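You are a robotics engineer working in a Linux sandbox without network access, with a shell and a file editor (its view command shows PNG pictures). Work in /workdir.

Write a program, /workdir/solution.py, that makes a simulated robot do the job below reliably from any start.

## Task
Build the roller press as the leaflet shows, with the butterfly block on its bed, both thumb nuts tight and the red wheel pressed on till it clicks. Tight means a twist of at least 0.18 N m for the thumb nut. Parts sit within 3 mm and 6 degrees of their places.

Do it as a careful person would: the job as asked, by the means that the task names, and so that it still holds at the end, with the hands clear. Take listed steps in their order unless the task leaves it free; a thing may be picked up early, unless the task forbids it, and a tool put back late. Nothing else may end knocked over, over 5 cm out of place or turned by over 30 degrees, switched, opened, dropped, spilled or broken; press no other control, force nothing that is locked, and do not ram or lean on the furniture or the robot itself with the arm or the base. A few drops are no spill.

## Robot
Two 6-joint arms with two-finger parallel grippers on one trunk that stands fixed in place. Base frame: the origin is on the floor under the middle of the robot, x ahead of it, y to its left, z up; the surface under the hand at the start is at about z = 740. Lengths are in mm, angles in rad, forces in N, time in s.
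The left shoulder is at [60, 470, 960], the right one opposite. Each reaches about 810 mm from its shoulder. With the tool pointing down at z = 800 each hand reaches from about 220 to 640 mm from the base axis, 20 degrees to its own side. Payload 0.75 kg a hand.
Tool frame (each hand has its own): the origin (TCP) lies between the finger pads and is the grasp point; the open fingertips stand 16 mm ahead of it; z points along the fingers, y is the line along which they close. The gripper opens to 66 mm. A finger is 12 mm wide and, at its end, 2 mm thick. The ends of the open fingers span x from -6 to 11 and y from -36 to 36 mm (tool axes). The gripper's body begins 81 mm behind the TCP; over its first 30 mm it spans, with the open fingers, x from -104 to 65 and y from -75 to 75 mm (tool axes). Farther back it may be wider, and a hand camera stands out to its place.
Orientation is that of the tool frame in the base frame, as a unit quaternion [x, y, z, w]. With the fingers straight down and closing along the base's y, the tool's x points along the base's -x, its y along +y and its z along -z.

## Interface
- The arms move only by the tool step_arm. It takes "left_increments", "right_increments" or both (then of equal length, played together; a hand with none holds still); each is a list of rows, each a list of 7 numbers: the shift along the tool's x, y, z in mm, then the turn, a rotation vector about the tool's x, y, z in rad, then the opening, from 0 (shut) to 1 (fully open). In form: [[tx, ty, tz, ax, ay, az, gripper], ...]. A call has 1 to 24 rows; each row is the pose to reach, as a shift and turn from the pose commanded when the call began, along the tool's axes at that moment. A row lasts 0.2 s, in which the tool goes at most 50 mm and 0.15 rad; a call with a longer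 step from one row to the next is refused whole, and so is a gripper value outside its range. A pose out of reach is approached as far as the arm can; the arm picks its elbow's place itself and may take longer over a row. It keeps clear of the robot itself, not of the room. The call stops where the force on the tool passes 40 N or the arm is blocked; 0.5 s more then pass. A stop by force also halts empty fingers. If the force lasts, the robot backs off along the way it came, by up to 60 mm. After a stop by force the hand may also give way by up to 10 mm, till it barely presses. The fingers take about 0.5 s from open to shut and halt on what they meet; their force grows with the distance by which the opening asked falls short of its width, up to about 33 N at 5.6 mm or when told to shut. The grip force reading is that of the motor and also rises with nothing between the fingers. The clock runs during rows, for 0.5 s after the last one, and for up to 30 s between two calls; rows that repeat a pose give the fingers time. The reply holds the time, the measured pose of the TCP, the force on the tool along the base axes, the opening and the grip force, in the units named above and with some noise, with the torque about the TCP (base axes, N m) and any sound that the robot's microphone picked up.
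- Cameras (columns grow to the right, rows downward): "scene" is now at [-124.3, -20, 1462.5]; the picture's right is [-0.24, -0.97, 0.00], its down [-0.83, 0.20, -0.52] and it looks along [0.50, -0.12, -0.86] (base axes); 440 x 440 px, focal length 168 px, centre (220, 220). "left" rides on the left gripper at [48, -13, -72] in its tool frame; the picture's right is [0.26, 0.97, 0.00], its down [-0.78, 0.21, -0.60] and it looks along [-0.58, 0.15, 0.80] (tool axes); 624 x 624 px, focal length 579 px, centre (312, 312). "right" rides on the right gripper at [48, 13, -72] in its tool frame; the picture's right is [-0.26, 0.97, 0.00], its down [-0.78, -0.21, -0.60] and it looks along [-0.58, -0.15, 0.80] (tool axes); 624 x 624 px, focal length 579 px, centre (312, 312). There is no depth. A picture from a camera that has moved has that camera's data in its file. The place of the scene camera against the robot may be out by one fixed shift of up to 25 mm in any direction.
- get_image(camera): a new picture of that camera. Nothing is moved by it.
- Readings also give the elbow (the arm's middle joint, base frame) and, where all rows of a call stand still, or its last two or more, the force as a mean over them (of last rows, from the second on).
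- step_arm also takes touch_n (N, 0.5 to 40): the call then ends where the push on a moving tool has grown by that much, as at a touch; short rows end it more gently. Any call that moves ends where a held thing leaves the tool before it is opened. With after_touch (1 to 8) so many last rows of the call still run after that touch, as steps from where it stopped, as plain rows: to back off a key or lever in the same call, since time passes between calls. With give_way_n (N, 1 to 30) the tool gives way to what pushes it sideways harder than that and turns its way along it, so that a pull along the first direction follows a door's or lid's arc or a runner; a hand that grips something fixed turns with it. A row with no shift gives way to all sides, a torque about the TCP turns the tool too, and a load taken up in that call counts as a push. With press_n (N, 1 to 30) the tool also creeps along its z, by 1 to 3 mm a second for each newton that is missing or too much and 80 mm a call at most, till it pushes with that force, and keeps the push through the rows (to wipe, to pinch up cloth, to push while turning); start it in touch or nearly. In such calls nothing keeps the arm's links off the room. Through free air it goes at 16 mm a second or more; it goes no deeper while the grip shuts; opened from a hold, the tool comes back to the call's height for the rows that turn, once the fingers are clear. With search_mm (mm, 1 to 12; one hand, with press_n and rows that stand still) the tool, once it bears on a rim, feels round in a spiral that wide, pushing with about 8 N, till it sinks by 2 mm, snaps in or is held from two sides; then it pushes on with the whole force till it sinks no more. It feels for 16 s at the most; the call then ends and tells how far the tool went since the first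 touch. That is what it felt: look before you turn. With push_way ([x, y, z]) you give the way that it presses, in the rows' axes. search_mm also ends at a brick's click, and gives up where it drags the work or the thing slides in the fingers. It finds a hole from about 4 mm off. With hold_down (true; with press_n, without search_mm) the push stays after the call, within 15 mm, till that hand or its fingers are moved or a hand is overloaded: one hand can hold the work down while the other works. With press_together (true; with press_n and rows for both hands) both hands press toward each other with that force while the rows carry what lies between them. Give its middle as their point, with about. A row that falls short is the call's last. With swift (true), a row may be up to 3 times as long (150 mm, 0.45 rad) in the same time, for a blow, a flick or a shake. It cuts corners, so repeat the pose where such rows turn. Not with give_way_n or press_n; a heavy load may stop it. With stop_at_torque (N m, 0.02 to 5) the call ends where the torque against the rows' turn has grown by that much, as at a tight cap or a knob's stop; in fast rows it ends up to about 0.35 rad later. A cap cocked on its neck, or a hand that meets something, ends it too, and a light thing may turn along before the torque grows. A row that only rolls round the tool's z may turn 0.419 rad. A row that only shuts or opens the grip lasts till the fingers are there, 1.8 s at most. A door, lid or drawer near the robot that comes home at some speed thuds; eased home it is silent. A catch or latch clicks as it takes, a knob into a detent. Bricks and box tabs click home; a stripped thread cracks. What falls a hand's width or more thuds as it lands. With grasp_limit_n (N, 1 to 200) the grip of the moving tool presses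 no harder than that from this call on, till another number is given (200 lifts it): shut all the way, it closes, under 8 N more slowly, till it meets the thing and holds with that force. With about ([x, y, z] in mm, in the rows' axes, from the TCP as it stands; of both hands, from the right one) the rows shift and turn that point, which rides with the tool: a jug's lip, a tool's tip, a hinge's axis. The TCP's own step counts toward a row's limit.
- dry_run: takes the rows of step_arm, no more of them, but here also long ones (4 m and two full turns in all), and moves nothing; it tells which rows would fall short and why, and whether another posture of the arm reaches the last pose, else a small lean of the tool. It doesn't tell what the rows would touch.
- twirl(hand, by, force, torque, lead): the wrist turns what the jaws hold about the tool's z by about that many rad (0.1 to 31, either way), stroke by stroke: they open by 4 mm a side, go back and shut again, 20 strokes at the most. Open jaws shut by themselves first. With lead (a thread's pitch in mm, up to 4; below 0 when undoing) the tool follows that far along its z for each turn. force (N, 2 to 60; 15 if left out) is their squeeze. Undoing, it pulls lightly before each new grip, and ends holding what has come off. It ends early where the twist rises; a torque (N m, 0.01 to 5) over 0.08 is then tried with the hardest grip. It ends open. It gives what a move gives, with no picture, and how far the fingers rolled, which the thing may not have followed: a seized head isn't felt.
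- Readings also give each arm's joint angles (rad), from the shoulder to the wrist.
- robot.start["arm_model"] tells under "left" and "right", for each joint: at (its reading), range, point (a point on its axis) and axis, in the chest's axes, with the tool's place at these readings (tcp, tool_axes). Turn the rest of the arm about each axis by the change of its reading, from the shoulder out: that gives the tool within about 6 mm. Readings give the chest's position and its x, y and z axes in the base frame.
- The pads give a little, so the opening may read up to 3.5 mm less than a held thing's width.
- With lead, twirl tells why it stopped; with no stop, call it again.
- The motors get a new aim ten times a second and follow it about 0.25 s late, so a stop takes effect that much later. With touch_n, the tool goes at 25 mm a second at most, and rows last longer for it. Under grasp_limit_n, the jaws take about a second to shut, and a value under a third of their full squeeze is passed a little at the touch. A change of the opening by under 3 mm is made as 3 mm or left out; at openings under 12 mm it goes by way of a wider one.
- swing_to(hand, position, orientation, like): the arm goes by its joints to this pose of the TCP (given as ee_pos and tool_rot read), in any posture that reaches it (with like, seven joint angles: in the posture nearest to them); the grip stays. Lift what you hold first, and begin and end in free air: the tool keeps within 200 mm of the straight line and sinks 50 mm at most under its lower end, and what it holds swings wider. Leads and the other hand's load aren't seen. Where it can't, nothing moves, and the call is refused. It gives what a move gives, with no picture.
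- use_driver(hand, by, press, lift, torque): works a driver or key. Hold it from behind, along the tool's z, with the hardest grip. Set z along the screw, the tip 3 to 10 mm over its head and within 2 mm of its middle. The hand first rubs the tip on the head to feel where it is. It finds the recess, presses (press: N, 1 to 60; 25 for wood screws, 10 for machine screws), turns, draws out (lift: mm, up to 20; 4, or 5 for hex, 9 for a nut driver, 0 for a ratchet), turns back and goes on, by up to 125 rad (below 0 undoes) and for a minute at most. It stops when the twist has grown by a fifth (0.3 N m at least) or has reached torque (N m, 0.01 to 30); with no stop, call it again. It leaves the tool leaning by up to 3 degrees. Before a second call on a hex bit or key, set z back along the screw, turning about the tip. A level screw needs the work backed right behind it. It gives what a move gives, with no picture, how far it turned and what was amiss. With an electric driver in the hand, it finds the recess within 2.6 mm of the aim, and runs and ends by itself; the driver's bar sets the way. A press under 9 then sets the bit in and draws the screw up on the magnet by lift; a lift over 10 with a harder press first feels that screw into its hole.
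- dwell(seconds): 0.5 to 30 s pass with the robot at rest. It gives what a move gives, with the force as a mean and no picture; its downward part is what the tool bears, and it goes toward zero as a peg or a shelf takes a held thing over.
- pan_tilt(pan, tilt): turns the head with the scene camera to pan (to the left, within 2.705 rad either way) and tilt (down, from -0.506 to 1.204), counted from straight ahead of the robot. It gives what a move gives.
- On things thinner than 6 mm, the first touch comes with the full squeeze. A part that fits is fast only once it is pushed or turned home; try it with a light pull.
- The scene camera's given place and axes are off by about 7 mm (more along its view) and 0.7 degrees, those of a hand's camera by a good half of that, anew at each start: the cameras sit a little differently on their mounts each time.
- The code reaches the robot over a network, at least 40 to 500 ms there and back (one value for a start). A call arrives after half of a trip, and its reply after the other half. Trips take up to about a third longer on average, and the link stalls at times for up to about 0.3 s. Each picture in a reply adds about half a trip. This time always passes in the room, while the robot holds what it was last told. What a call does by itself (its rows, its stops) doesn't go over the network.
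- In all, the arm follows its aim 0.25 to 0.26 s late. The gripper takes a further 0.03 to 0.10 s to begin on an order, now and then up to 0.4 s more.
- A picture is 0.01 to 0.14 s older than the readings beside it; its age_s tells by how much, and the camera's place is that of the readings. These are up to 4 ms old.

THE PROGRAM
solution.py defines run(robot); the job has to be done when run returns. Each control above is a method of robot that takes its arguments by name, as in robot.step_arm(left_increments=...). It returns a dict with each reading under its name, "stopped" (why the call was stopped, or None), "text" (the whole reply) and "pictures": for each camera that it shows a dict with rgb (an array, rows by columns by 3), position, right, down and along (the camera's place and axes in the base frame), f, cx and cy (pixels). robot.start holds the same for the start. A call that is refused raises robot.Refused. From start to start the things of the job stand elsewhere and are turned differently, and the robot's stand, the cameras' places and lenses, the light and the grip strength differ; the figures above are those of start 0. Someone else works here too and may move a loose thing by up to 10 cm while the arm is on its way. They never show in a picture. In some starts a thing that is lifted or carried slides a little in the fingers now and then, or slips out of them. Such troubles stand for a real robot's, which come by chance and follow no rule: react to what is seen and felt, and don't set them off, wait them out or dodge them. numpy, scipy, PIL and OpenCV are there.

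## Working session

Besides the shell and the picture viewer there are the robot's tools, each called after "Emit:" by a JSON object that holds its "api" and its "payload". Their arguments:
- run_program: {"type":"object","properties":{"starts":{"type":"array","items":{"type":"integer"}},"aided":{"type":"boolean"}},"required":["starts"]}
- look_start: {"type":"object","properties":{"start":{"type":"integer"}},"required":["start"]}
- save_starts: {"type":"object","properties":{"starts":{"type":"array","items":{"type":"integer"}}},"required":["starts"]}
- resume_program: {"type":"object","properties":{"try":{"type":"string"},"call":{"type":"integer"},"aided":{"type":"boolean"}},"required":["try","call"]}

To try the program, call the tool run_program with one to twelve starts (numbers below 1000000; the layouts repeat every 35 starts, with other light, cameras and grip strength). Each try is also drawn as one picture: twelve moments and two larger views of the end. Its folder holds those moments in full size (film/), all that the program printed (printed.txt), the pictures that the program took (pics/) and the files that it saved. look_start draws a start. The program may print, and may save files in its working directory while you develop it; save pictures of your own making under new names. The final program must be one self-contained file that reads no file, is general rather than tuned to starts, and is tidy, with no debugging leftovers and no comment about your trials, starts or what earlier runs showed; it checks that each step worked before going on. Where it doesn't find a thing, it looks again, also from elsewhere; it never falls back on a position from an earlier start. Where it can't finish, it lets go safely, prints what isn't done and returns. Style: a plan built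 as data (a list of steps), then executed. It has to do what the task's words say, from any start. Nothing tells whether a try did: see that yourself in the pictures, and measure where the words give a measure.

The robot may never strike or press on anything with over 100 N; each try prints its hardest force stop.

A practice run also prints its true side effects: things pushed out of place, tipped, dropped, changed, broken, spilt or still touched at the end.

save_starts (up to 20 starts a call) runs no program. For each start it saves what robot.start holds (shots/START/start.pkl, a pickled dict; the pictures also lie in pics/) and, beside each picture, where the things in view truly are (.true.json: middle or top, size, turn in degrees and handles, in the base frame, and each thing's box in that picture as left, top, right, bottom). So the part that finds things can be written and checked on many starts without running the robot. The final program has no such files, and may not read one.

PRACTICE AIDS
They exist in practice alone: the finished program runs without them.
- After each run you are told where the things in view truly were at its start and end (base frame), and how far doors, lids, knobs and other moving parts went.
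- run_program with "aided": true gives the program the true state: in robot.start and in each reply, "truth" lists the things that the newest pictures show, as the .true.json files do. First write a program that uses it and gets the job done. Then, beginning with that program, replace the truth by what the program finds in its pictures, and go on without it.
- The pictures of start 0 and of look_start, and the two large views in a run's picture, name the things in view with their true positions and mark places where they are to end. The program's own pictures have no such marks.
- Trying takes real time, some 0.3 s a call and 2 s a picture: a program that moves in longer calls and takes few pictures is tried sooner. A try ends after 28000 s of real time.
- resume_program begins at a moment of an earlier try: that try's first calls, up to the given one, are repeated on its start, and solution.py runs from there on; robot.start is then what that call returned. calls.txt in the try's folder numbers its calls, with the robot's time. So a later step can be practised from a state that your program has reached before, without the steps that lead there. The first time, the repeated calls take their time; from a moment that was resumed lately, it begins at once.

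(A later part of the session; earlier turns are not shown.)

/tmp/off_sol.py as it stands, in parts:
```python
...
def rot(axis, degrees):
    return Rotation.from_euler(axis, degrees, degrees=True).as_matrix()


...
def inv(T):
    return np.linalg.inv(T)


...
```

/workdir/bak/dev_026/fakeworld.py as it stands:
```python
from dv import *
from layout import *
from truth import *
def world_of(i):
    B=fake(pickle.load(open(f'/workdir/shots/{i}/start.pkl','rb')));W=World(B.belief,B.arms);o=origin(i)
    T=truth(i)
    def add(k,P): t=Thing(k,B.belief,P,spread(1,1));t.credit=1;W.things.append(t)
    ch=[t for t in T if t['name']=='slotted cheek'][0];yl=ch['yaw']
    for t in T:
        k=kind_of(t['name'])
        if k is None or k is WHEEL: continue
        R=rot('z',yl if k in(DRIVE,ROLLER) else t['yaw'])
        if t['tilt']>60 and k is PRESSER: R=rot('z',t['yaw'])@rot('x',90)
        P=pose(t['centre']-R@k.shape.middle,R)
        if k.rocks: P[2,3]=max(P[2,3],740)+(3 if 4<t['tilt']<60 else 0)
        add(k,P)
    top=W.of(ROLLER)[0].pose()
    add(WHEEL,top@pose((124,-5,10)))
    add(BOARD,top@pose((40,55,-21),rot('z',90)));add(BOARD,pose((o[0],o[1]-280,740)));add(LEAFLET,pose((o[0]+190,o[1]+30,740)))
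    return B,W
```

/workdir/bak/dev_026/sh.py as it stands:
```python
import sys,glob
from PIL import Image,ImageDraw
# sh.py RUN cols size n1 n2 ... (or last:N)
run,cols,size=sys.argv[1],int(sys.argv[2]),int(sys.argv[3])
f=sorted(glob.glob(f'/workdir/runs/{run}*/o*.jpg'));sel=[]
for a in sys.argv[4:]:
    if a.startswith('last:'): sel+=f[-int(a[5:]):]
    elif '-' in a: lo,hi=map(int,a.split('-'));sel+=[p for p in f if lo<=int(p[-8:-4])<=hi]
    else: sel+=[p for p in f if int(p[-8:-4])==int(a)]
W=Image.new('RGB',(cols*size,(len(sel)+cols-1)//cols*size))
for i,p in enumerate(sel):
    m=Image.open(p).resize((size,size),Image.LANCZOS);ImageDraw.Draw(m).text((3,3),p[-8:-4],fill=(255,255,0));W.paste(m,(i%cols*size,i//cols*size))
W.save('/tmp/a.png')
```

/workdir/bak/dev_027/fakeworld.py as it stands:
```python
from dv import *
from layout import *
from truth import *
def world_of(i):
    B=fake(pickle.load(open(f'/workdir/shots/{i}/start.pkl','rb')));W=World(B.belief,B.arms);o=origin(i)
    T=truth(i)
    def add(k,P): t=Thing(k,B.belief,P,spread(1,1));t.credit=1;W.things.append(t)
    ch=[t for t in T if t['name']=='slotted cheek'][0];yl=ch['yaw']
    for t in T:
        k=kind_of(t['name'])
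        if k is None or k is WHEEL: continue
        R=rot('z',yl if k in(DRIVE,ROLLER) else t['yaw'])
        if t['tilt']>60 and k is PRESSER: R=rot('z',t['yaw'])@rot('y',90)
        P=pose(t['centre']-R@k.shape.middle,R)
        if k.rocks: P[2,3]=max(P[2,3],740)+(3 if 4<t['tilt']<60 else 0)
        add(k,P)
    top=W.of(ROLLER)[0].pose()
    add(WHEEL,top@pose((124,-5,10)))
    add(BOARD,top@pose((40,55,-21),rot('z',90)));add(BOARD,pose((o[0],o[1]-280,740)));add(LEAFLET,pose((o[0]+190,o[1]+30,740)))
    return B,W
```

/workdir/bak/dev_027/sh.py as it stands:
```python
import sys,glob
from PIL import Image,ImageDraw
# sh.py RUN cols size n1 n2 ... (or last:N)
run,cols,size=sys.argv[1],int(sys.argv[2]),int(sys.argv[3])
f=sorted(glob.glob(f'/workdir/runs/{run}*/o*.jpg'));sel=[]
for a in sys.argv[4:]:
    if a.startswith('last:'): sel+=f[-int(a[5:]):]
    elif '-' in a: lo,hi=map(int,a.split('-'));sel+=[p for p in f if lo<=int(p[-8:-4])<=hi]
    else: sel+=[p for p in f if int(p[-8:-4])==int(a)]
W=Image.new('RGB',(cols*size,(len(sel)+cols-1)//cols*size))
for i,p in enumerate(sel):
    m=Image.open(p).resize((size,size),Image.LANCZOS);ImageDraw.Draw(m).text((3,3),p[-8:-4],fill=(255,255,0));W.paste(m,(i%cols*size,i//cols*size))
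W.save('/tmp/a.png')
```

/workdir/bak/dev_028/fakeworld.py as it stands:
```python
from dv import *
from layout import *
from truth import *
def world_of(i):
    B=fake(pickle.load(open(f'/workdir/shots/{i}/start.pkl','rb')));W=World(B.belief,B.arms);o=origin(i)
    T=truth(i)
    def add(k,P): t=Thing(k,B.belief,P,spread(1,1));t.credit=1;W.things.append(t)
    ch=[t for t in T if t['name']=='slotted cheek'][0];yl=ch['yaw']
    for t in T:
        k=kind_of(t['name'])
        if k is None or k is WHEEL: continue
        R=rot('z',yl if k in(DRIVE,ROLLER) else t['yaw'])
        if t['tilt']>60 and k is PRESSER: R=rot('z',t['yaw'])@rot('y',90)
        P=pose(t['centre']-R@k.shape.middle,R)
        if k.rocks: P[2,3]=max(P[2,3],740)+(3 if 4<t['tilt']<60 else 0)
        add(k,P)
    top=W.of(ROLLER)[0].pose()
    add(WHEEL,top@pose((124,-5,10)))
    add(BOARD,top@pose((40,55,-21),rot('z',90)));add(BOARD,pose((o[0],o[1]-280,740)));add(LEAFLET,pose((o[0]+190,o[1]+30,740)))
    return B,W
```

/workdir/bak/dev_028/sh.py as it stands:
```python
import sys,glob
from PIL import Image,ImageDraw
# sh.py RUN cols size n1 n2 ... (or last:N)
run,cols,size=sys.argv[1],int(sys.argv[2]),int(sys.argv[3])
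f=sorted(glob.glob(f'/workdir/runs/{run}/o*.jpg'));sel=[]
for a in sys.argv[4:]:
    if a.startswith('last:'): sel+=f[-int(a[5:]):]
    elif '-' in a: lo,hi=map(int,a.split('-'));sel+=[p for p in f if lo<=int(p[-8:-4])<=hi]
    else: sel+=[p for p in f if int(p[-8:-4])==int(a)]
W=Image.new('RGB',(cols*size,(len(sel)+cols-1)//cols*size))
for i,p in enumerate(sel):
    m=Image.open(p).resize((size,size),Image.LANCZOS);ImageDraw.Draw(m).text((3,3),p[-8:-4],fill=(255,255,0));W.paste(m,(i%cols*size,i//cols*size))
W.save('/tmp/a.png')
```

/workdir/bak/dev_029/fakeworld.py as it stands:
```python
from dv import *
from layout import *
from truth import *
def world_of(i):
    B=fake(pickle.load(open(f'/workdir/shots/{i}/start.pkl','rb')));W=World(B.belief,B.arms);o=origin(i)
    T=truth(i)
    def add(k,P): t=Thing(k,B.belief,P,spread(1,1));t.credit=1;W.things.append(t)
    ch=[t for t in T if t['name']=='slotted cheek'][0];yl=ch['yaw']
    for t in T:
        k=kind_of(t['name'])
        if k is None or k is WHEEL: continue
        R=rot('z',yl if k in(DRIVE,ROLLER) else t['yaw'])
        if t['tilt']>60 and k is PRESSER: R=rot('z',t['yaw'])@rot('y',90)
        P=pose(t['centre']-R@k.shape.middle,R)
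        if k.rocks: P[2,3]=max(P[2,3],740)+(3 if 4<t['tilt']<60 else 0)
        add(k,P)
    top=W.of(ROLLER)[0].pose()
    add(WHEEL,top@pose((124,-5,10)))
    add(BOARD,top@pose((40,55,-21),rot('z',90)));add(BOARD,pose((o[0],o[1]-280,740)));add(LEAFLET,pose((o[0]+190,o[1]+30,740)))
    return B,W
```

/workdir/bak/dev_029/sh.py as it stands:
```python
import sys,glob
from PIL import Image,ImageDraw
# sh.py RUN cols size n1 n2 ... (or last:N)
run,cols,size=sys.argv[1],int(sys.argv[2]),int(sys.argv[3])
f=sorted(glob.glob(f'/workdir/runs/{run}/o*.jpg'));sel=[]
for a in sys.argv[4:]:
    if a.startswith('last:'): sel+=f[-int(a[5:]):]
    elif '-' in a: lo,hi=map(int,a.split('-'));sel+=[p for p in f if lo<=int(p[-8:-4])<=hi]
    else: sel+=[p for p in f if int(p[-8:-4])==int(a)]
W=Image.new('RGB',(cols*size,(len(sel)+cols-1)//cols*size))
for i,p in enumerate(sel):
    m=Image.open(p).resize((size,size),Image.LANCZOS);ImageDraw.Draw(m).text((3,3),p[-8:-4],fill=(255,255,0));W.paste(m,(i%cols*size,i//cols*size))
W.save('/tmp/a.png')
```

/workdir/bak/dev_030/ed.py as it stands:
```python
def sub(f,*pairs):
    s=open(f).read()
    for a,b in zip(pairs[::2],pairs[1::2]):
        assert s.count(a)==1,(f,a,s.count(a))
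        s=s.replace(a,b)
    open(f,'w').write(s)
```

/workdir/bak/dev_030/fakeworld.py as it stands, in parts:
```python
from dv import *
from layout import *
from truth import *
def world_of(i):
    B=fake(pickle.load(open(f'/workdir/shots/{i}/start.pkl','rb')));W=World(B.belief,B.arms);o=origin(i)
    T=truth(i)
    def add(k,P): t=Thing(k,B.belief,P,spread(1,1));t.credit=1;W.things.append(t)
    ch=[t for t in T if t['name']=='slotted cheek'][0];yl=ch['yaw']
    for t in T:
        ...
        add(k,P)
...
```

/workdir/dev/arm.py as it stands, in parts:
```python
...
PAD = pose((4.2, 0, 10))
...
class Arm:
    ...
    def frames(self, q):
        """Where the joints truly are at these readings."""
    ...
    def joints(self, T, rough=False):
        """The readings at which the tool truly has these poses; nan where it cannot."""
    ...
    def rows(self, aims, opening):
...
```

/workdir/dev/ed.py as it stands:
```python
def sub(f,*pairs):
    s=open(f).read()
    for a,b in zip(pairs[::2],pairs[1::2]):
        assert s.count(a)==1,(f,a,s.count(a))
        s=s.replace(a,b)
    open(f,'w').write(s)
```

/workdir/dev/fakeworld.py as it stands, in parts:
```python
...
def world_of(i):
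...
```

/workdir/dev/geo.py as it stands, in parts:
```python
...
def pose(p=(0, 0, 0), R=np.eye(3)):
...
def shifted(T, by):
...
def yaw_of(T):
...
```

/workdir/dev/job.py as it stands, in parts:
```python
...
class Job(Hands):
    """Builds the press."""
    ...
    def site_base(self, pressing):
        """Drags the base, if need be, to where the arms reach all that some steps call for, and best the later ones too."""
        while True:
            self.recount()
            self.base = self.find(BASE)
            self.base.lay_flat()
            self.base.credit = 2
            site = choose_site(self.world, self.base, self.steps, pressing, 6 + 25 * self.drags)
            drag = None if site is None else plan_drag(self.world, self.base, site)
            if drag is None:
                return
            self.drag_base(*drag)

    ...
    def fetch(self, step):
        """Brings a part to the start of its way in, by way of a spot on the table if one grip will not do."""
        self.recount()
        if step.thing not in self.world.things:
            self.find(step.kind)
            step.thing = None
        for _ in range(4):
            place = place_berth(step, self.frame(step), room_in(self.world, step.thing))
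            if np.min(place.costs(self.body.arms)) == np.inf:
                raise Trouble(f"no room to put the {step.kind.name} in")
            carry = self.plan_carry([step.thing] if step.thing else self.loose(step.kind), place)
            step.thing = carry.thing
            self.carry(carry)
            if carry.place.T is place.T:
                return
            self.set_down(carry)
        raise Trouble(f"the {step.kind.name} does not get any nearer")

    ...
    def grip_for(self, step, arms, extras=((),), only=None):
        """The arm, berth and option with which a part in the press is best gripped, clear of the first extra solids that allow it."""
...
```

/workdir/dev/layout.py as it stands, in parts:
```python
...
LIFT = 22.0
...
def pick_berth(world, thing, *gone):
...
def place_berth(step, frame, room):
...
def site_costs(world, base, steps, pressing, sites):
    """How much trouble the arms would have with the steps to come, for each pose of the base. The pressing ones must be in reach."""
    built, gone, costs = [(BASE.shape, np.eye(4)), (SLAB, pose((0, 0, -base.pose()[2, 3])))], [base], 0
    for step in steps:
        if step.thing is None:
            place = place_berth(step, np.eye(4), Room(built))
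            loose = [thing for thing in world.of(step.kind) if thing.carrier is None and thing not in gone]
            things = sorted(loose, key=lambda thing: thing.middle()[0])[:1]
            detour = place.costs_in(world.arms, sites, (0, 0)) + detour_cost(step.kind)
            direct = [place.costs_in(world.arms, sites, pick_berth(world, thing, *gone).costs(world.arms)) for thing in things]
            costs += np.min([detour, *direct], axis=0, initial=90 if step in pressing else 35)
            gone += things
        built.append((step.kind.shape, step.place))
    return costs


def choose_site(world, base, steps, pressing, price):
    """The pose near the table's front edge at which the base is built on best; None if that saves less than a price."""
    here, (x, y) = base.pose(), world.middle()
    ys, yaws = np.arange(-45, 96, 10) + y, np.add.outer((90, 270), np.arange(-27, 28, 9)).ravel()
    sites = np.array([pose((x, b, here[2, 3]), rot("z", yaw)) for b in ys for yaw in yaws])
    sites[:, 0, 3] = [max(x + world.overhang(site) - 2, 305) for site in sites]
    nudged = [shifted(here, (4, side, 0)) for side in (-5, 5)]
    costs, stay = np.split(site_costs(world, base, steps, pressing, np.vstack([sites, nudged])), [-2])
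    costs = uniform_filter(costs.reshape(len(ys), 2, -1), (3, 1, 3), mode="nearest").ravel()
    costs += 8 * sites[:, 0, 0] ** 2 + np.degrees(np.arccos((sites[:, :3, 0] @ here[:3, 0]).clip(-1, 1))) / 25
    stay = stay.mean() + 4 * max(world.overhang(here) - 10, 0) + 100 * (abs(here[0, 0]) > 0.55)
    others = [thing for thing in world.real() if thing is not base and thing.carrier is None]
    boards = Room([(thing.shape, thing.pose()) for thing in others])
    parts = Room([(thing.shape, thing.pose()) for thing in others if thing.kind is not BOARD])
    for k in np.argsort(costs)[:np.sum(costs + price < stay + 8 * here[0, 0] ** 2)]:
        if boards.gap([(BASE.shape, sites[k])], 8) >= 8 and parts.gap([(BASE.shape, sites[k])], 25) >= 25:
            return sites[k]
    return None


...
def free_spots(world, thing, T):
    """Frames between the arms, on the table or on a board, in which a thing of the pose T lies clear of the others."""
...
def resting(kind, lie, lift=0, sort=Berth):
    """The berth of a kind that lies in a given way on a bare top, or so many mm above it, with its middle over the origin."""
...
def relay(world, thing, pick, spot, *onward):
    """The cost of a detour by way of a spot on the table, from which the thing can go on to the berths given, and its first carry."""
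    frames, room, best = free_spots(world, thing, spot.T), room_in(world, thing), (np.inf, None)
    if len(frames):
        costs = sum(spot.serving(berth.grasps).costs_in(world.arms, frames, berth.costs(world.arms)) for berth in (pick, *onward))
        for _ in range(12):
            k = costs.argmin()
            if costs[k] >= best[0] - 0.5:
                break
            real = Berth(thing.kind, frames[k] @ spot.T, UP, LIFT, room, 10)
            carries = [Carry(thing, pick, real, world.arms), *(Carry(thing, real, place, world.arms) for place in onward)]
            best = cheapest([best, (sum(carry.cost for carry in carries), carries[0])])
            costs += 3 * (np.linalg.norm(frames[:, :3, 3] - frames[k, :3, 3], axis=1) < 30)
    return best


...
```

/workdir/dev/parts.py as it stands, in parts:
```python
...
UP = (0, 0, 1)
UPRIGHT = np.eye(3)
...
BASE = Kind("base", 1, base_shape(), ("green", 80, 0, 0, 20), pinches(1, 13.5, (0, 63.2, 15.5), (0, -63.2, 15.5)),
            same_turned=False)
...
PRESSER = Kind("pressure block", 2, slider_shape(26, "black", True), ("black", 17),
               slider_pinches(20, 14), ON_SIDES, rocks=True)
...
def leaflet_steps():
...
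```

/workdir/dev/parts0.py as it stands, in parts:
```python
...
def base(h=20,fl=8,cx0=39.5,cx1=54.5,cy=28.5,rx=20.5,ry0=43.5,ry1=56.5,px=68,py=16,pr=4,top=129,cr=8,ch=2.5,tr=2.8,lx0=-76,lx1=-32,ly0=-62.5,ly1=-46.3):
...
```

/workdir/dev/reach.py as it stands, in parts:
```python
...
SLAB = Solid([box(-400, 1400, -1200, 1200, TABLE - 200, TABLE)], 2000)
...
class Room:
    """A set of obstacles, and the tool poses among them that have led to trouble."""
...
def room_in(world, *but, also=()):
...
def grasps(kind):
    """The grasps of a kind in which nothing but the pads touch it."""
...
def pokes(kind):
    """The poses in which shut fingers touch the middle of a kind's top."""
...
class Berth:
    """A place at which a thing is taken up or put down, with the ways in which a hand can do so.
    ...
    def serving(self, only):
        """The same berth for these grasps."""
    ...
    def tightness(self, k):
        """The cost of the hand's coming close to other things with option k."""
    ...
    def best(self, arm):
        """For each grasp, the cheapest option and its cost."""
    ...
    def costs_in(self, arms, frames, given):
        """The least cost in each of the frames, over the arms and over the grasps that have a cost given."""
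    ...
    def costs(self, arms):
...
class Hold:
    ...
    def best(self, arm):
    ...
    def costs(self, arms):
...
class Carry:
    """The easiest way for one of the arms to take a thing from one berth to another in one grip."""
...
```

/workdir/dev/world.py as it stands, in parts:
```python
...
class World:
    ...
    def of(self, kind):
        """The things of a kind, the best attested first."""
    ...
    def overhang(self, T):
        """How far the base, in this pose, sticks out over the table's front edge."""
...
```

```bash
cd /workdir/dev && cat > /tmp/t.py <<'E'
from fakeworld import *
B,W=world_of(8); base=W.of(BASE)[0]; base.place.value[2,3]=742
steps=leaflet_steps()
sites=np.array([pose((x,y,742),rot('z',a)) for x,y,a in [(415,-25,-90),(445,5,-63),(420,5,-90),(420,25,-90),(420,45,-90),(400,5,-90),(400,25,-90),(390,25,-90),(420,5,-72),(400,5,-72),(420,5,90),(400,5,90),(400,25,90),(420,5,108),(400,5,108),(400,-25,90)]])
np.set_printoptions(linewidth=200,precision=0,suppress=True)
built=[(BASE.shape,np.eye(4)),(SLAB,pose((0,0,-742)))]
for st in steps:
    pl=place_berth(st,np.eye(4),Room(built)); print(f'{st.kind.name:16}',pl.costs_in(W.arms,sites,(0,0))); built.append((st.kind.shape,st.place))
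print(site_costs(W,base,steps,steps[:4],sites))
print([round(W.overhang(T)) for T in sites])
E
python3 - < /tmp/t.py
```

```text
cheek            [0. 1. 0. 0. 0. 0. 0. 0. 0. 0. 0. 0. 0. 0. 0. 0.]
cheek            [0. 0. 0. 0. 0. 0. 0. 0. 0. 0. 0. 0. 0. 0. 0. 0.]
bearing          [ 1.  1.  1.  1.  1.  1.  1.  1.  1.  1. inf  5.  3.  3.  2. inf]
bearing          [inf  3. inf  6.  3.  5.  3.  2.  3.  2.  1.  1.  1.  1.  1.  1.]
drive roller     [0. 0. 0. 0. 0. 0. 0. 0. 0. 0. 0. 0. 0. 0. 0. 0.]
bed rest         [1. 1. 2. 1. 0. 1. 0. 0. 1. 0. 0. 0. 0. 0. 0. 0.]
bed rest         [0. 0. 0. 0. 0. 0. 0. 0. 0. 0. 2. 1. 0. 1. 0. 1.]
bed              [3. 3. 3. 3. 3. 3. 3. 3. 3. 3. 3. 3. 3. 3. 3. 3.]
butterfly block  [1. 1. 1. 1. 1. 1. 1. 1. 1. 1. 2. 1. 1. 1. 1. 1.]
top roller       [0. 0. 0. 0. 0. 0. 0. 0. 0. 0. 0. 0. 0. 0. 0. 0.]
pressure block   [1. 1. 1. 1. 1. 1. 1. 1. 1. 1. 1. 1. 1. 1. 1. 1.]
pressure block   [2. 1. 1. 1. 1. 1. 1. 1. 1. 1. 1. 1. 1. 1. 1. 1.]
bridge           [0. 0. 0. 0. 0. 0. 0. 0. 0. 0. 0. 0. 0. 0. 0. 0.]
thumb nut        [ 0. inf  0.  1. inf  0.  0.  0.  1.  0.  0.  0.  0.  0.  0.  0.]
thumb nut        [0. 0. 0. 0. 0. 0. 0. 0. 0. 0. 0. 0. 0. 1. 0. 0.]
wheel            [1. 1. 1. 1. 1. 1. 1. 1. 1. 1. 1. 1. 1. 1. 1. 1.]
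[170. 147. 166.  89. 119.  88.  84.  83. 109. 100. 199.  96. 112. 112. 108. 173.]
[4, 2, -1, -1, -1, 19, 19, 29, 20, 40, -1, 19, 19, 20, 40, 19]
```

```bash
cd /workdir/dev && cat > /tmp/t.py <<'E'
from ed import sub
sub('layout.py','''    sites[:, 0, 3] = [max(x + world.overhang(site) - 2, 305) for site in sites]
''','''    flush = np.array([x + world.overhang(site) for site in sites])
    sites[:, 0, 3] = np.maximum(flush - np.clip((flush - 350) / 4, 2, 16), 305)
''','world.overhang(here) - 10, 0)','world.overhang(here) - 20, 0)','''        if step.thing is None:
''','''        if step.thing is None or step.thing.carrier is None:
''')
sub('job.py','6 + 25 * self.drags','6 + 15 * self.drags','''            if np.min(place.costs(self.body.arms)) == np.inf:
''','''            if np.min(place.costs(self.body.arms)) == np.inf:
                if not any(map(self.held, self.body.arms)):
                    self.site_base([step])
''')
E
python3 - < /tmp/t.py; (timeout 500 python3 flow.py 8 20 13 > /tmp/f1.txt 2>&1 &) ; timeout 500 python3 flow.py 1 3 5; sleep 20; cat /tmp/f1.txt
```

```text
1 True r10 (305,-45,90;11) |ch l0 q1.17 |ch l20 q0.97 |be l20 q0.79 |be l20 q0.57 |dr l0 q0.82 |be l0 q0.98 |be l10 q0.89 |be r0 q1.59 |bu r20 q0.74 |to l10 q1.04 |pr r10 q0.92 |pr r10 q1.67 |br r0 q1.31 |th r0 q0.99 |th r0 q1.61 l0 q1.32 r0 q1.64 |wh l0 l42 q1.97 r20 q1.89 1269s cpu62
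3 True l20 (305,-27,90;12) |ch l0 q1.27 |ch l10 q0.89 |be l30 q0.81 |be l0 l20 q0.77 |dr l0 q0.98 |be l0 q1.12 |be l10 q1.02 |be r20 q1.57 |bu r0 q1.09 |to l0 q0.96 |pr r0 q0.93 |pr r10 q1.59 |br r0 q1.21 |th r0 q0.84 |th r0 q1.53 l0 q1.41 r0 q1.57 |wh l20 q1.92 r40 q1.83 1289s cpu65
5 True r0 (337,-67,-90;23) |ch l30 q0.95 |ch l0 q0.89 |be r30 q1.85 |be l0 r20 q0.75 |dr l0 q0.81 |be l20 q0.67 |be l30 r0 q1.55 |be r20 q1.71 |bu r30 q1.98 |to l20 q1.02 |pr r20 q1.76 |pr r10 q0.93 |br r0 q1.37 |th r0 q1.59 |th r0 q1.04 r0 q1.63 l0 q1.09 |wh r20 q1.60 l10 q1.53 1317s cpu66
Trying again: the pressure block does not get any nearer
Trying again: the pressure block does not get any nearer
8 False r10 (399,-25,-79;23) r0 (424,-5,-72;3) |ch l20 q0.70 |ch l10 q0.74 |be l40 r20 q1.31 |be l10 l20 q0.60 |dr l10 q1.18 |be l30 l20 q0.86 |be l50 l20 q1.16 |be r20 q1.35 |bu r20 q1.34 |to l10 q0.80 |pr r10 q1.09 |pr r20 r0 r0 r0 r0 r0 r0 r0 1054s cpu139
Traceback (most recent call last):
  File "/workdir/dev/flow.py", line 64, in <module>
    if not (ok:=S.persist(action,*st,tries=2)): break
                ~~~~~~~~~^^^^^^^^^^^^^^^^^^^^
  File "/workdir/dev/job.py", line 436, in persist
    action(*things)
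    ~~~~~~^^^^^^^^^
  File "/workdir/dev/job.py", line 117, in fit
    self.put_in(step)
    ~~~~~~~~~~~^^^^^^
  File "/workdir/dev/job.py", line 123, in put_in
    self.fetch(step)
    ~~~~~~~~~~^^^^^^
  File "/workdir/dev/job.py", line 189, in fetch
    self.carry(carry)
    ~~~~~~~~~~^^^^^^^
  File "/workdir/dev/hands.py", line 88, in carry
    self.go(arm, arm.joints(shifted(place.T, place.way * place.travel) @ inv(thing.place.value)))
    ~~~~~~~^^^^^^^^^^^^^^^^^^^^^^^^^^^^^^^^^^^^^^^^^^^^^^^^^^^^^^^^^^^^^^^^^^^^^^^^^^^^^^^^^^^^^^
  File "/workdir/dev/scout.py", line 41, in go
    if not (stays and self.travel(arm, q) or not busy and self.park(other) and self.travel(arm, q)):
                                                                               ~~~~~~~~~~~^^^^^^^^
  File "/workdir/dev/scout.py", line 31, in travel
    self.body.follow(arm, path, speed)
    ~~~~~~~~~~~~~~~~^^^^^^^^^^^^^^^^^^
  File "/workdir/dev/body.py", line 56, in follow
    self.send({arm: aims})
    ~~~~~~~~~^^^^^^^^^^^^^
  File "/workdir/dev/flow.py", line 18, in send
    pure=abs(d[:,:5]).max()<1e-6;assert abs(rows[-1][5]-a.aim[5])<3.1 or len(rows)>24
                                        ^^^^^^^^^^^^^^^^^^^^^^^^^^^^^^^^^^^^^^^^^^^^^
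AssertionError
```

```bash
cd /workdir/dev && cat > /tmp/t.py <<'E'
from ed import sub
sub('flow.py',";assert abs(rows[-1][5]-a.aim[5])<3.1 or len(rows)>24",";assert abs(np.diff(np.array(a.rows(rows[:24],0))[:,3:6],axis=0)).max(initial=0)<.45")
E
python3 - < /tmp/t.py; cat > /tmp/t.py <<'E'
from fakeworld import *
B,W=world_of(8); base=W.of(BASE)[0]; base.place.value=pose((424,-5,742),rot('z',-72))
steps=leaflet_steps()
for st in steps[:11]:
    t=[t for t in W.of(st.kind) if t.carrier is None][0]; t.carrier=base; t.place.value=st.place
st=steps[11]; t=[t for t in W.of(st.kind) if t.carrier is None][0]
place=place_berth(st,base.pose(),room_in(W,t))
np.set_printoptions(linewidth=200,precision=1,suppress=True)
for a in W.arms:
    k,c=place.best(a)
    for g in np.flatnonzero(c<np.inf): G=place.grasps[g]; print(a.name,g,round(c[g],1),round(G.cost,1),G.width,(G.T@PAD)[:3,3],G.T[:3,2],a.joints(place.tools[k[g]]))
spot=resting(st.kind,UPRIGHT)
print([ (g,round(spot.tightness(2*g),1)) for g in range(len(spot.grasps)) if min(place.best(a)[1][g] for a in W.arms)<np.inf])
print(t.pose()[:3,3])
print(relay(W,t,pick_berth(W,t),spot,place))
E
python3 - < /tmp/t.py
```

```text
left 13 1.6 0.1 21 [ 0.   0.  20.8] [ 0.   0.2 -1. ] [-0.8  0.9  0.8 -0.2  1.5  2. ]
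left 14 1.1 0.0 21 [ 0.  0. 20.] [ 0.  0. -1.] [-0.9  0.8  0.9  0.   1.4 -1.2]
left 15 1.7 0.1 21 [ 0.   0.  20.8] [-0.  -0.2 -1. ] [-0.8  0.9  0.8 -0.2  1.5 -1.1]
left 42 1.6 0.1 21 [ 0.   0.  20.8] [-0.  -0.2 -1. ] [-0.8  0.9  0.8 -0.2  1.5  2. ]
left 43 1.1 0.0 21 [ 0.  0. 20.] [ 0.  0. -1.] [-0.9  0.8  0.9  0.   1.4 -1.2]
left 44 1.7 0.1 21 [ 0.   0.  20.8] [ 0.   0.2 -1. ] [-0.8  0.9  0.8 -0.2  1.5 -1.1]
left 71 0.8 0.8 21 [ 0.   5.  20.8] [ 0.   0.2 -1. ] [-0.9  0.8  1.   0.2  1.3 -1.3]
left 72 0.8 0.7 21 [ 0.  5. 20.] [ 0.  0. -1.] [-0.9  0.8  0.9  0.   1.4 -1.2]
left 73 1.7 0.8 21 [ 0.   5.  20.8] [-0.  -0.2 -1. ] [-0.8  0.9  0.8 -0.2  1.5 -1.1]
left 100 1.4 0.8 21 [ 0.   5.  20.8] [-0.  -0.2 -1. ] [-0.8  0.9  0.8 -0.2  1.5  2. ]
left 101 0.8 0.7 21 [ 0.  5. 20.] [ 0.  0. -1.] [-0.9  0.8  0.9  0.   1.4  1.9]
[(13, np.float64(0.0)), (14, np.float64(0.0)), (15, np.float64(0.0)), (42, np.float64(0.0)), (43, np.float64(0.0)), (44, np.float64(0.0)), (71, np.float64(0.0)), (72, np.float64(0.0)), (73, np.float64(0.0)), (100, np.float64(0.0)), (101, np.float64(0.0))]
[ 577. -182.  740.]
(inf, None)
```

```bash
cd /workdir/dev && cat >> /tmp/t.py <<'E'
pick=pick_berth(W,t); frames=free_spots(W,t,spot.T); room=room_in(W,t)
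cs=[spot.serving(b.grasps).costs_in(W.arms,frames,b.costs(W.arms)) for b in (pick,place)]
print(len(frames),[np.isfinite(c).sum() for c in cs],np.isfinite(sum(cs)).sum())
print('pick',[(g,round(c,1),pick.grasps[g].T[:3,2].round(1)) for g,c in enumerate(pick.best(W.arms[1])[1]) if c<np.inf][:40])
for k in np.argsort(sum(cs))[:60:4]:
    real=Berth(t.kind,frames[k]@spot.T,UP,LIFT,room,10)
    print(frames[k,:3,3],round(yaw_of(frames[k])),round(cs[0][k],1),round(cs[1][k],1),Carry(t,pick,real,W.arms).cost,Carry(t,real,place,W.arms).cost)
print(sorted({(int(f[0,3]),int(f[1,3])) for f in frames}))
E
python3 - < /tmp/t.py | tail -19 | cut -c1-1500
```

```text
(inf, None)
1898 [np.int64(1176), np.int64(730)] 68
pick [(9, np.float64(3.2), array([ 0. ,  0.8, -0.6])), (10, np.float64(0.6), array([ 0. ,  0.6, -0.8])), (11, np.float64(0.4), array([ 0. ,  0.5, -0.9])), (12, np.float64(0.5), array([ 0. ,  0.3, -0.9])), (13, np.float64(1.4), array([ 0. ,  0.2, -1. ])), (14, np.float64(3.4), array([ 0.,  0., -1.])), (15, np.float64(1.1), array([-0. , -0.2, -1. ])), (38, np.float64(3.2), array([-0. , -0.8, -0.6])), (39, np.float64(0.6), array([-0. , -0.6, -0.8])), (40, np.float64(0.4), array([-0. , -0.5, -0.9])), (41, np.float64(0.5), array([-0. , -0.3, -0.9])), (42, np.float64(1.4), array([-0. , -0.2, -1. ])), (43, np.float64(3.4), array([ 0.,  0., -1.])), (44, np.float64(1.1), array([ 0. ,  0.2, -1. ])), (67, np.float64(1.3), array([ 0. ,  0.8, -0.6])), (68, np.float64(0.6), array([ 0. ,  0.6, -0.8])), (69, np.float64(0.4), array([ 0. ,  0.5, -0.9])), (70, np.float64(0.6), array([ 0. ,  0.3, -0.9])), (71, np.float64(1.7), array([ 0. ,  0.2, -1. ])), (72, np.float64(3.0), array([ 0.,  0., -1.])), (73, np.float64(1.0), array([-0. , -0.2, -1. ])), (97, np.float64(0.5), array([-0. , -0.6,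 -0.8])), (98, np.float64(0.3), array([-0. , -0.5, -0.9])), (99, np.float64(0.5), array([-0. , -0.3, -0.9])), (100, np.float64(1.2), array([-0. , -0.2, -1. ])), (101, np.float64(3.8), array([ 0.,  0., -1.])), (102, np.float64(1.3), array([ 0. ,  0.2, -1. ])), (103, np.float64(1.9), array([ 0. ,  0.3, -0.9])), (126, np.float64(0.7), array([ 0. ,  0.6, -0.8])), (127, np.float64(0.5), array([ 0. ,  0.5, -0.9])), (
[373.8 120.  740. ] -20 1.5 1.1 inf 1.1290077015464832
[373.8 120.  740. ] 180 2.1 1.1 inf 1.1290077015464832
[373.8 140.  740. ] -20 2.2 1.1 inf 1.1290077015464832
[373.8 140.  740. ] 0 3.0 1.1 inf 1.1290077015464883
[373.8 160.  740. ] -40 3.6 1.1 inf 1.1290077015464832
[373.8 120.  740. ] -100 3.8 1.1 inf 1.696575515281841
[373.8 140.  740. ] -60 4.0 1.1 4.16558569148899 1.1680034463805797
[433.8 140.  746. ] 140 4.6 1.1 inf 1.1290077015464832
[373.8 140.  740. ] 80 4.9 1.1 inf 1.5179901599393513
[373.8 140.  740. ] 40 5.5 1.1 5.405981074628231 1.1290077015464832
[373.8 160.  740. ] 180 5.6 1.1 inf 1.1290077015464832
[373.8 120.  740. ] 20 6.0 1.1 6.116856227414081 1.1290077015464832
[373.8 160.  740. ] 40 7.0 1.1 6.068985222797167 1.1290077015464832
[373.8 160.  740. ] 60 7.2 1.1 inf 1.1290077015464832
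[373.8 140.  740. ] -80 7.6 1.1 inf 1.1290077015464832
[(373, -260), (373, -240), (373, -220), (373, -200), (373, -180), (373, -160), (373, -140), (373, 100), (373, 120), (373, 140), (373, 160), (373, 180), (373, 200), (373, 220), (373, 240), (373, 260), (393, -180), (393, -160), (393, -140), (413, -180), (413, -160), (413, -140), (413, 240), (413, 260), (433, -260), (433, -240), (433, -180), (433, -160), (433, -140), (433, 140), (433, 160), (433, 180), (433, 200), (433, 220), (433, 240), (433, 260), (453, -260), (453, -240), (453, -180), (453, -160), (453, -140), (453, 200), (453, 220), (453, 240), (453, 260), (473, -260), (473, -240), (473, -180), (473, -160), (473, -140), (473, -120), (473, 220), (473, 240), (473, 260), (493, -260), (493, -240), (493, -180), (493, -160), (493, -140), (493, -120), (493, 100), (493, 220), (493, 240), (493, 260), (513, -260), (513, -240), (513, -180), (513, -160), (513, -140), (513, -120), (513, -100), (513, 80), (513, 100), (513, 220), (513, 240), (513, 260), (533, -260), (533, -240), (533, -180), (533, -160), (533, -140), (533, -120), (533, -100), (533, 40), (533, 60), (533, 80), (533, 100), (533, 200), (533, 220), (533, 240), (533, 260), (553, -260), (553, -240), (553, -180), (553, -160), (553, -140), (553, -120), (553, -100), (553, -80), (553, -60), (553, -40), (553, -20), (553, 0), (553, 20), (553, 40), (553, 60), (553, 80), (553, 100), (553, 160), (553, 180), (553, 200), (553, 220), (553, 240), (553, 260)]
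```

```bash
cd /workdir/dev && cat > /tmp/t.py <<'E'
from ed import sub
sub('layout.py','''        for _ in range(12):
            k = costs.argmin()
            if costs[k] >= best[0] - 0.5:
''','''        for attempt in range(45):
            k = costs.argmin()
            if costs[k] >= best[0] - 0.5 or best[1] and attempt > 12:
''','''            costs += 3 * (np.linalg.norm(frames[:, :3, 3] - frames[k, :3, 3], axis=1) < 30)
''','''            costs += 3 * (np.linalg.norm((frames - frames[k])[:, :3] / (1, 1, 1, 40), axis=(1, 2)) < 1)
            costs[k] = np.inf
''')
E
python3 - < /tmp/t.py; (timeout 570 python3 flow.py 8 20 13 6 7 9 > /tmp/f1.txt 2>&1 &) ; timeout 560 python3 flow.py 12 15 16 18 19 21; sleep 5; cat /tmp/f1.txt
```

```text
12 True l10 (320,-12,-90;23) |ch l10 q0.95 |ch l0 q1.26 |be l20 q0.87 |be l20 q0.97 |dr l0 q1.13 |be l10 q1.06 |be l20 q1.49 |be r20 q1.47 |bu r20 q1.15 |to l0 q1.02 |pr r10 q1.49 |pr r10 q0.87 |br r0 q1.13 |th r0 q1.43 |th ? r0 q1.46 l0 q1.45 |wh l10 r40 q2.20 l20 q2.13 1124s cpu61
15 True r10 (320,-45,-90;13) |ch l20 q0.91 |ch l0 q1.06 |be r30 q1.79 |be ? |dr l0 q1.05 |be l10 q0.80 |be l30 r0 q1.49 |be r20 q1.64 |bu r30 r0 q1.50 |to l10 q0.98 |pr r20 q1.70 |pr r10 q0.84 |br r0 q1.31 |th r0 q1.56 |th ? r0 q1.59 l0 q1.28 |wh l0 r33 q1.90 l10 q1.84 1092s cpu61
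16 True r0 (344,-55,90;13) |ch l0 q0.95 |ch l30 q1.01 |be r20 q0.63 |be l40 q0.52 |dr l0 q0.81 |be l0 q0.83 |be l20 q0.75 |be r0 q1.55 |bu r0 q1.12 |to l10 q0.86 |pr r0 q0.97 |pr r10 q1.61 |br r0 q1.23 |th r0 q0.91 |th r0 q1.52 l0 q1.14 r0 q1.56 |wh l0 l42 q1.94 r20 q1.86 1294s cpu62
18 True r10 (320,-25,-90;14) |ch l10 q0.84 |ch l0 q1.19 |be l30 q0.86 |be l20 q0.87 |dr l0 q1.04 |be l10 q0.97 |be l20 q1.43 |be r20 q1.54 |bu r20 q1.76 |to l0 q0.91 |pr r20 q1.62 |pr r0 q0.85 |br r0 q1.20 |th r0 q1.48 |th r0 q0.75 r0 q1.52 l0 q1.38 |wh l0 r33 q2.01 l0 q1.94 1265s cpu60
19 True r10 (333,-24,-81;28) |ch l20 q1.03 |ch l0 q1.17 |be l30 q0.60 |be l20 q0.94 |dr l0 q1.06 |be l10 q0.99 |be l20 q1.38 |be r20 q1.59 |bu r30 q1.70 |to l10 q1.10 |pr r10 q1.51 |pr r0 q0.80 |br r0 q1.15 |th r0 q1.38 |th r0 q0.77 r0 q1.42 l0 q1.36 |wh l20 r40 q2.04 l20 q1.99 1290s cpu62
21 True r0 (346,-13,-90;18) |ch l10 q0.81 |ch l0 q1.16 |be l30 q0.89 |be l20 q0.80 |dr l0 q1.10 |be l10 q0.92 |be l20 q1.42 |be r20 q1.43 |bu r0 q1.27 |to l0 q0.89 |pr r10 q1.43 |pr r10 q0.77 |br r0 q1.04 |th ? |th ? r0 q1.38 l0 q1.36 |wh l20 r25 q1.93 l40 q1.85 941s cpu56
8 True r10 (399,-25,-79;23) r0 (424,-5,-72;3) |ch l20 q0.70 |ch l10 q0.74 |be l40 r20 q1.31 |be l10 l20 q0.60 |dr l10 q1.18 |be l30 l20 q0.86 |be l50 l20 q1.16 |be r20 q1.35 |bu r20 q1.34 |to l10 q0.80 |pr r10 q1.09 |pr r40 l0 q0.88 |br r20 q0.88 |th r0 q0.74 |th ? r0 q0.80 l0 q1.15 |wh l20 r50 q1.43 l20 q1.42 1375s cpu83
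20 True r0 (305,-95,-90;16) |ch l30 q0.86 |ch l10 q1.02 |be l0 r20 q1.95 |be l10 r20 q1.12 |dr l30 r0 q1.09 |be l20 q0.56 |be l20 q1.04 |be r0 q1.40 |bu r0 q1.75 |to l20 q1.01 |pr r20 q1.93 |pr r10 q1.23 |br r0 q1.58 |th r0 q1.79 |th r0 q1.30 r0 q1.82 l0 q1.01 |wh r36 q2.27 l40 q2.21 1368s cpu77
13 True r20 (346,-9,90;17) |ch l0 q1.23 |ch l10 q0.85 |be l20 q0.84 |be l30 q0.93 |dr l0 q1.15 |be l0 q1.17 |be l20 q1.08 |be r20 q1.41 |bu r10 q1.01 |to l0 q0.93 |pr r10 q0.71 |pr r10 q1.40 |br r0 q1.00 |th ? |th ? l0 q1.38 r0 q1.35 |wh l25 q1.86 r40 q1.78 919s cpu51
6 True l20 (331,-36,99;21) |ch l0 q1.10 |ch l20 q0.95 |be l20 q0.86 |be l0 l40 q0.52 |dr l0 q0.78 |be l0 q0.90 |be l10 q0.91 |be r0 q1.55 |bu r10 q0.78 |to l10 q1.02 |pr r0 q0.92 |pr r10 q1.57 |br r0 q1.18 |th r0 q0.89 |th r0 q1.45 r0 q0.94 r0 q1.48 |wh l30 q1.91 r30 q1.81 1344s cpu65
7 True r10 (329,-30,-81;22) |ch l20 q1.01 |ch l0 q1.15 |be l30 q0.54 |be l20 q0.92 |dr l0 q1.02 |be l10 q0.97 |be l20 q1.36 |be r20 q1.63 |bu r0 q1.47 |to l10 q1.07 |pr r20 q1.64 |pr r10 r50 r0 q0.88 |br r0 q1.20 |th r0 q1.42 |th r0 q0.84 r0 q1.46 l0 q1.34 |wh l20 r40 q2.07 l20 q2.02 1365s cpu73
```

```bash
cd /workdir/dev && awk '{n=substr($1,2)+0} n>=428 && n<=462' ../runs/030_start39/log.txt | sed 's/base e[0-9]* p[0-9]* s[0-9]* u[0-9]* | //; s/ p[0-9]* / /g' | cut -c1-130; cat > /tmp/t.py <<'E'
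from fakeworld import *
from job import *
for lay,site in ((8,(424,-5,-72)),(20,(305,-95,-90)),(0,(370,-85,90)),(13,(346,-9,90)),(7,(329,-30,-81))):
    B,W=world_of(lay); base=W.of(BASE)[0]; base.place.value=pose((*site[:2],742),rot('z',site[2]))
    S=Job.__new__(Job); S.body,S.world,S.base,S.steps=B,W,base,leaflet_steps()
    for st in S.steps[:12]:
        t=[t for t in W.of(st.kind) if t.carrier is None][0]; t.carrier=base; t.place.value=st.place; st.thing=t
    for st in S.steps[10:12]:
        st.thing.place.value=shifted(st.place,(0,0,4.5))
        a,t,b,k=S.grip_for(st,B.arms,only=pokes(PRESSER)); print(lay,a.name,b.tools[k][:3,2].round(2),round(b.tightness(k),1),a.joints(b.tools[k]).round(2), (inv(st.thing.pose())@b.tools[k]@(4.2,0,15.1,1)).round(1))
E
python3 - < /tmp/t.py
```

```text
[428 739]    bring -2.5 ['off -1.1 1.6 16.6 1.6 0.0 0.3'] F -13.5 -15.2 29.8 w 19.8
[429 739]   see l cheek e73 s54 u2 | beari e85 s12 u12 off 0.5 -1.4 18.5 -1.6 0.9 0.4
[430 739]   see r cheek e73 s53 u4 | beari e73 s71 u16 off -0.7 0.1 20.1 -1.3 1.5 0.3
[430 739] release ['off -0.7 0.1 20.1 -1.3 1.5 0.3'] F -13.5 -15.2 29.8 w 19.8
[435 746]   see l cheek e69 s73 u2 | beari e73 s47 u3 off 0.4 -1.5 19.0 -1.3 1.1 -0.3
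[436 746]   see r cheek e77 s66 u4 | beari e72 s39 u11 off -0.2 -0.8 20.4 -1.1 -0.1 0.2
[436 746] TROUBLE the bearing does not sit right
[438 749] STEP 2 bearing
[444 761]   see l cheek e81 s72 u0 | beari e79 s63 u1 off -0.4 -0.4 20.3 -0.0 1.4 0.3
[445 761]   see r cheek e70 s74 u1 | beari e78 s70 u1 off -0.4 -0.3 20.4 0.1 1.5 0.1
[445 761] BEHOLD False 2 0.79
[445 761] take right bearing lean 20 w 21 356.8 -80.6 796.1 0.1 1.7 -81.0
[449 774]   see r beari e78 s74 u1 off -0.5 -0.3 20.4 0.1 1.6 0.2
[451 776]   see r beari e73 s78 u6 off -0.4 -0.3 20.4 0.3 1.3 0.3
[453 778]    adv -0.7 -1.2 -3.1
[455 781]   took 20.5 -2.0 0.8 2.6 -0.5 -0.5 -1.2
[459 789]   see l cheek e62 s59 u3 | beari e72 s33 u3 off -0.3 -0.1 20.4 0.4 0.8 -1.0
[460 789]   see r cheek e66 s63 u13 | beari e74 s43 u10 off -0.6 0.2 20.7 0.5 0.1 -0.4
[460 789]   attend eyes 2 q 1.0 0.5 1.7 -0.4 0.7 -1.9
[461 791]    bring -0.5 ['off -1.1 2.8 15.2 1.0 0.4 0.2'] F -9.4 -11.4 26.3 w 20.5
[462 791]   see l cheek e62 s55 u1 | beari e25 s31 u3 off -0.9 2.5 15.2 1.3 0.9 0.1
8 right [ 0.  0. -1.] 0.3 [ 0.84  0.85  0.87  0.    1.42 -2.61] [ 0.  -0.  25.9  1. ]
8 left [ 0.  0. -1.] 0.3 [-0.9   0.81  0.95  0.    1.38  1.93] [ 0.   0.  25.9  1. ]
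20 right [ 0.  0. -1.] 0.3 [0.92 0.32 1.81 0.   1.01 2.49] [-0.   0.  25.9  1. ]
20 right [ 0.  0. -1.] 0.3 [1.04 0.55 1.42 0.   1.17 2.61] [ 0.   0.  25.9  1. ]
0 right [ 0.  0. -1.] 0.3 [ 0.95  0.73  1.09  0.    1.31 -0.62] [ 0.   0.  25.9  1. ]
0 right [ 0.  0. -1.] 0.3 [ 0.83  0.48  1.54  0.    1.12 -0.74] [ 0.   0.  25.9  1. ]
13 left [ 0.  0. -1.] 0.3 [-0.98  0.65  1.24  0.    1.25 -2.55] [ 0.   0.  25.9  1. ]
13 right [ 0.  0. -1.] 0.3 [ 0.97  0.63  1.29  0.    1.23 -0.6 ] [ 0.   0.  25.9  1. ]
7 right [ 0.  0. -1.] 0.3 [0.95 0.53 1.45 0.   1.16 2.37] [-0.   0.  25.9  1. ]
7 left [ 0.  0. -1.] 0.3 [-1.05  0.7   1.15  0.    1.29  0.36] [-0.  -0.  25.9  1. ]
```

```bash
cd /workdir/dev && awk '{n=substr($1,2)+0} n>=352 && n<=480' ../runs/030_start39/log.txt | grep -v "see [lr]" | cut -c1-170 | head -50; python3 sh.py 030_start39 4 450 429 430 435 436 444 445 462 463
```

```text
[352 644]   exam bearing e79 p89 s100 u0 291.0 -259.7 739.2 -0.1 -0.2 0.2
[352 644] take right bearing lean 20 w 21 291.0 -259.7 739.2 -0.1 -0.2 0.2
[356 653]   exam bearing e80 p90 s100 u2 291.5 -259.8 739.2 -0.0 -0.2 0.1
[361 659]   took 20.5 -3.4 0.6 0.8 -0.1 -0.4 0.4
[372 678]   attend eyes 2 q 1.0 0.4 1.6 -0.3 0.9 -2.1
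[373 680]    bring 81 ['off 0.0 -0.9 81.2 0.1 -0.0 0.1'] F 0.8 -0.1 1.8 w 20.5
[376 682]    adv ['off -0.5 -0.6 71.0 0.2 0.1 0.3'] F -0.1 0.8 1.3 w 20.5
[378 682]   ENTERED bearing 0.0 0.0 0.0
[379 687]    bring -0.5 ['off -2.1 2.8 16.6 1.4 0.4 0.6'] F -6.3 -7.9 22.7 w 19.8
[383 691]    bring 33.68568893146572 ['off 0.7 -0.4 34.4 -0.0 0.0 -0.1'] F -0.1 1.3 -4.4 w 20.5
[386 695]    bring -1.5 ['off -1.3 3.3 13.6 1.1 0.7 -0.0'] F -5.9 -7.9 24.5 w 20.5
[390 698]    bring 22.965798141843678 ['off 2.4 1.8 23.1 0.1 0.0 -0.3'] F 2.7 1.5 -5.7 w 20.5
[393 702]    bring -2.5 ['off -1.2 4.7 12.2 1.2 0.4 0.1'] F -3.7 -5.7 21.4 w 20.5
[395 702]   SLID 0.51->0.76
[397 706]    bring 34.335528675376004 ['off 1.1 0.0 36.3 0.1 0.1 -0.2'] F 2.2 2.5 -3.5 w 20.5
[400 710]    bring -2.5 ['off -2.2 1.3 18.2 1.5 0.3 0.3'] F -10.4 -11.9 32.2 w 20.5
[404 713]    bring 36.96321022415961 ['off 1.5 -0.8 35.7 -0.1 0.2 -0.2'] F 1.3 0.2 -5.4 w 20.5
[406 713]   SHOVED cheek 0.64->0.76
[407 716]    bring -2.5 ['off -1.6 2.9 13.4 1.3 0.3 0.6'] F -6.0 -6.6 22.0 w 20.8
[409 716]   SLID 0.41->0.76
[411 721]    bring 34.004767542052605 ['off 0.8 -1.0 33.2 -0.3 -0.0 0.0'] F 3.6 5.3 -5.9 w 20.5
[414 725]    bring -2.5 ['off -0.8 3.0 14.3 1.5 0.4 0.1'] F -9.6 -11.1 25.6 w 20.2
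[418 728]    bring 30.918375349602503 ['off 0.7 0.2 30.3 0.2 -0.3 -0.1'] F 0.5 1.5 -5.6 w 20.2
[421 732]    bring -2.5 ['off -1.3 0.8 16.5 1.8 0.3 0.7'] F -9.1 -11.1 25.4 w 20.2
[423 732]   SLID 0.38->0.73
[425 736]    bring 34.333893843906495 ['off 1.5 -0.4 34.9 0.1 -0.3 0.1'] F 1.1 0.7 -4.8 w 19.8
[428 739]    bring -2.5 ['off -1.1 1.6 16.6 1.6 0.0 0.3'] F -13.5 -15.2 29.8 w 19.8
[430 739] release ['off -0.7 0.1 20.1 -1.3 1.5 0.3'] F -13.5 -15.2 29.8 w 19.8
[436 746] TROUBLE the bearing does not sit right
[438 749] STEP 2 bearing
[445 761] BEHOLD False 2 0.79
[445 761] take right bearing lean 20 w 21 356.8 -80.6 796.1 0.1 1.7 -81.0
[453 778]    adv -0.7 -1.2 -3.1
[455 781]   took 20.5 -2.0 0.8 2.6 -0.5 -0.5 -1.2
[460 789]   attend eyes 2 q 1.0 0.5 1.7 -0.4 0.7 -1.9
[461 791]    bring -0.5 ['off -1.1 2.8 15.2 1.0 0.4 0.2'] F -9.4 -11.4 26.3 w 20.5
[463 791]   SLID 0.49->0.70
[465 796]    bring 35.14804508461233 ['off 0.9 -0.0 35.3 -0.1 -0.1 -0.1'] F 0.1 0.4 -4.6 w 20.5
[468 799]    bring -1.5 ['off -1.8 2.2 18.5 1.1 0.3 0.2'] F -11.1 -14.8 30.5 w 20.5
[472 803]    bring 36.18446331492415 ['off 0.1 -0.2 36.1 -0.1 -0.0 0.1'] F 1.6 -0.3 -4.9 w 20.5
[475 806] step_arm {} STOP:stopped in row 11 (right hand): the force on the tool passed its limit at 46 N (the readings are from after the stop); the commanded pose is no
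[475 806] TROUBLE stopped in row 11 (right hand): the force on the tool passed its limit at 46 N (the readings are from after the stop); the commanded pose is now the mea
[476 808] release ['off -1.3 0.6 21.6 0.8 0.2 -0.3'] F -2.5 -1.7 -1.5 w 20.5
```

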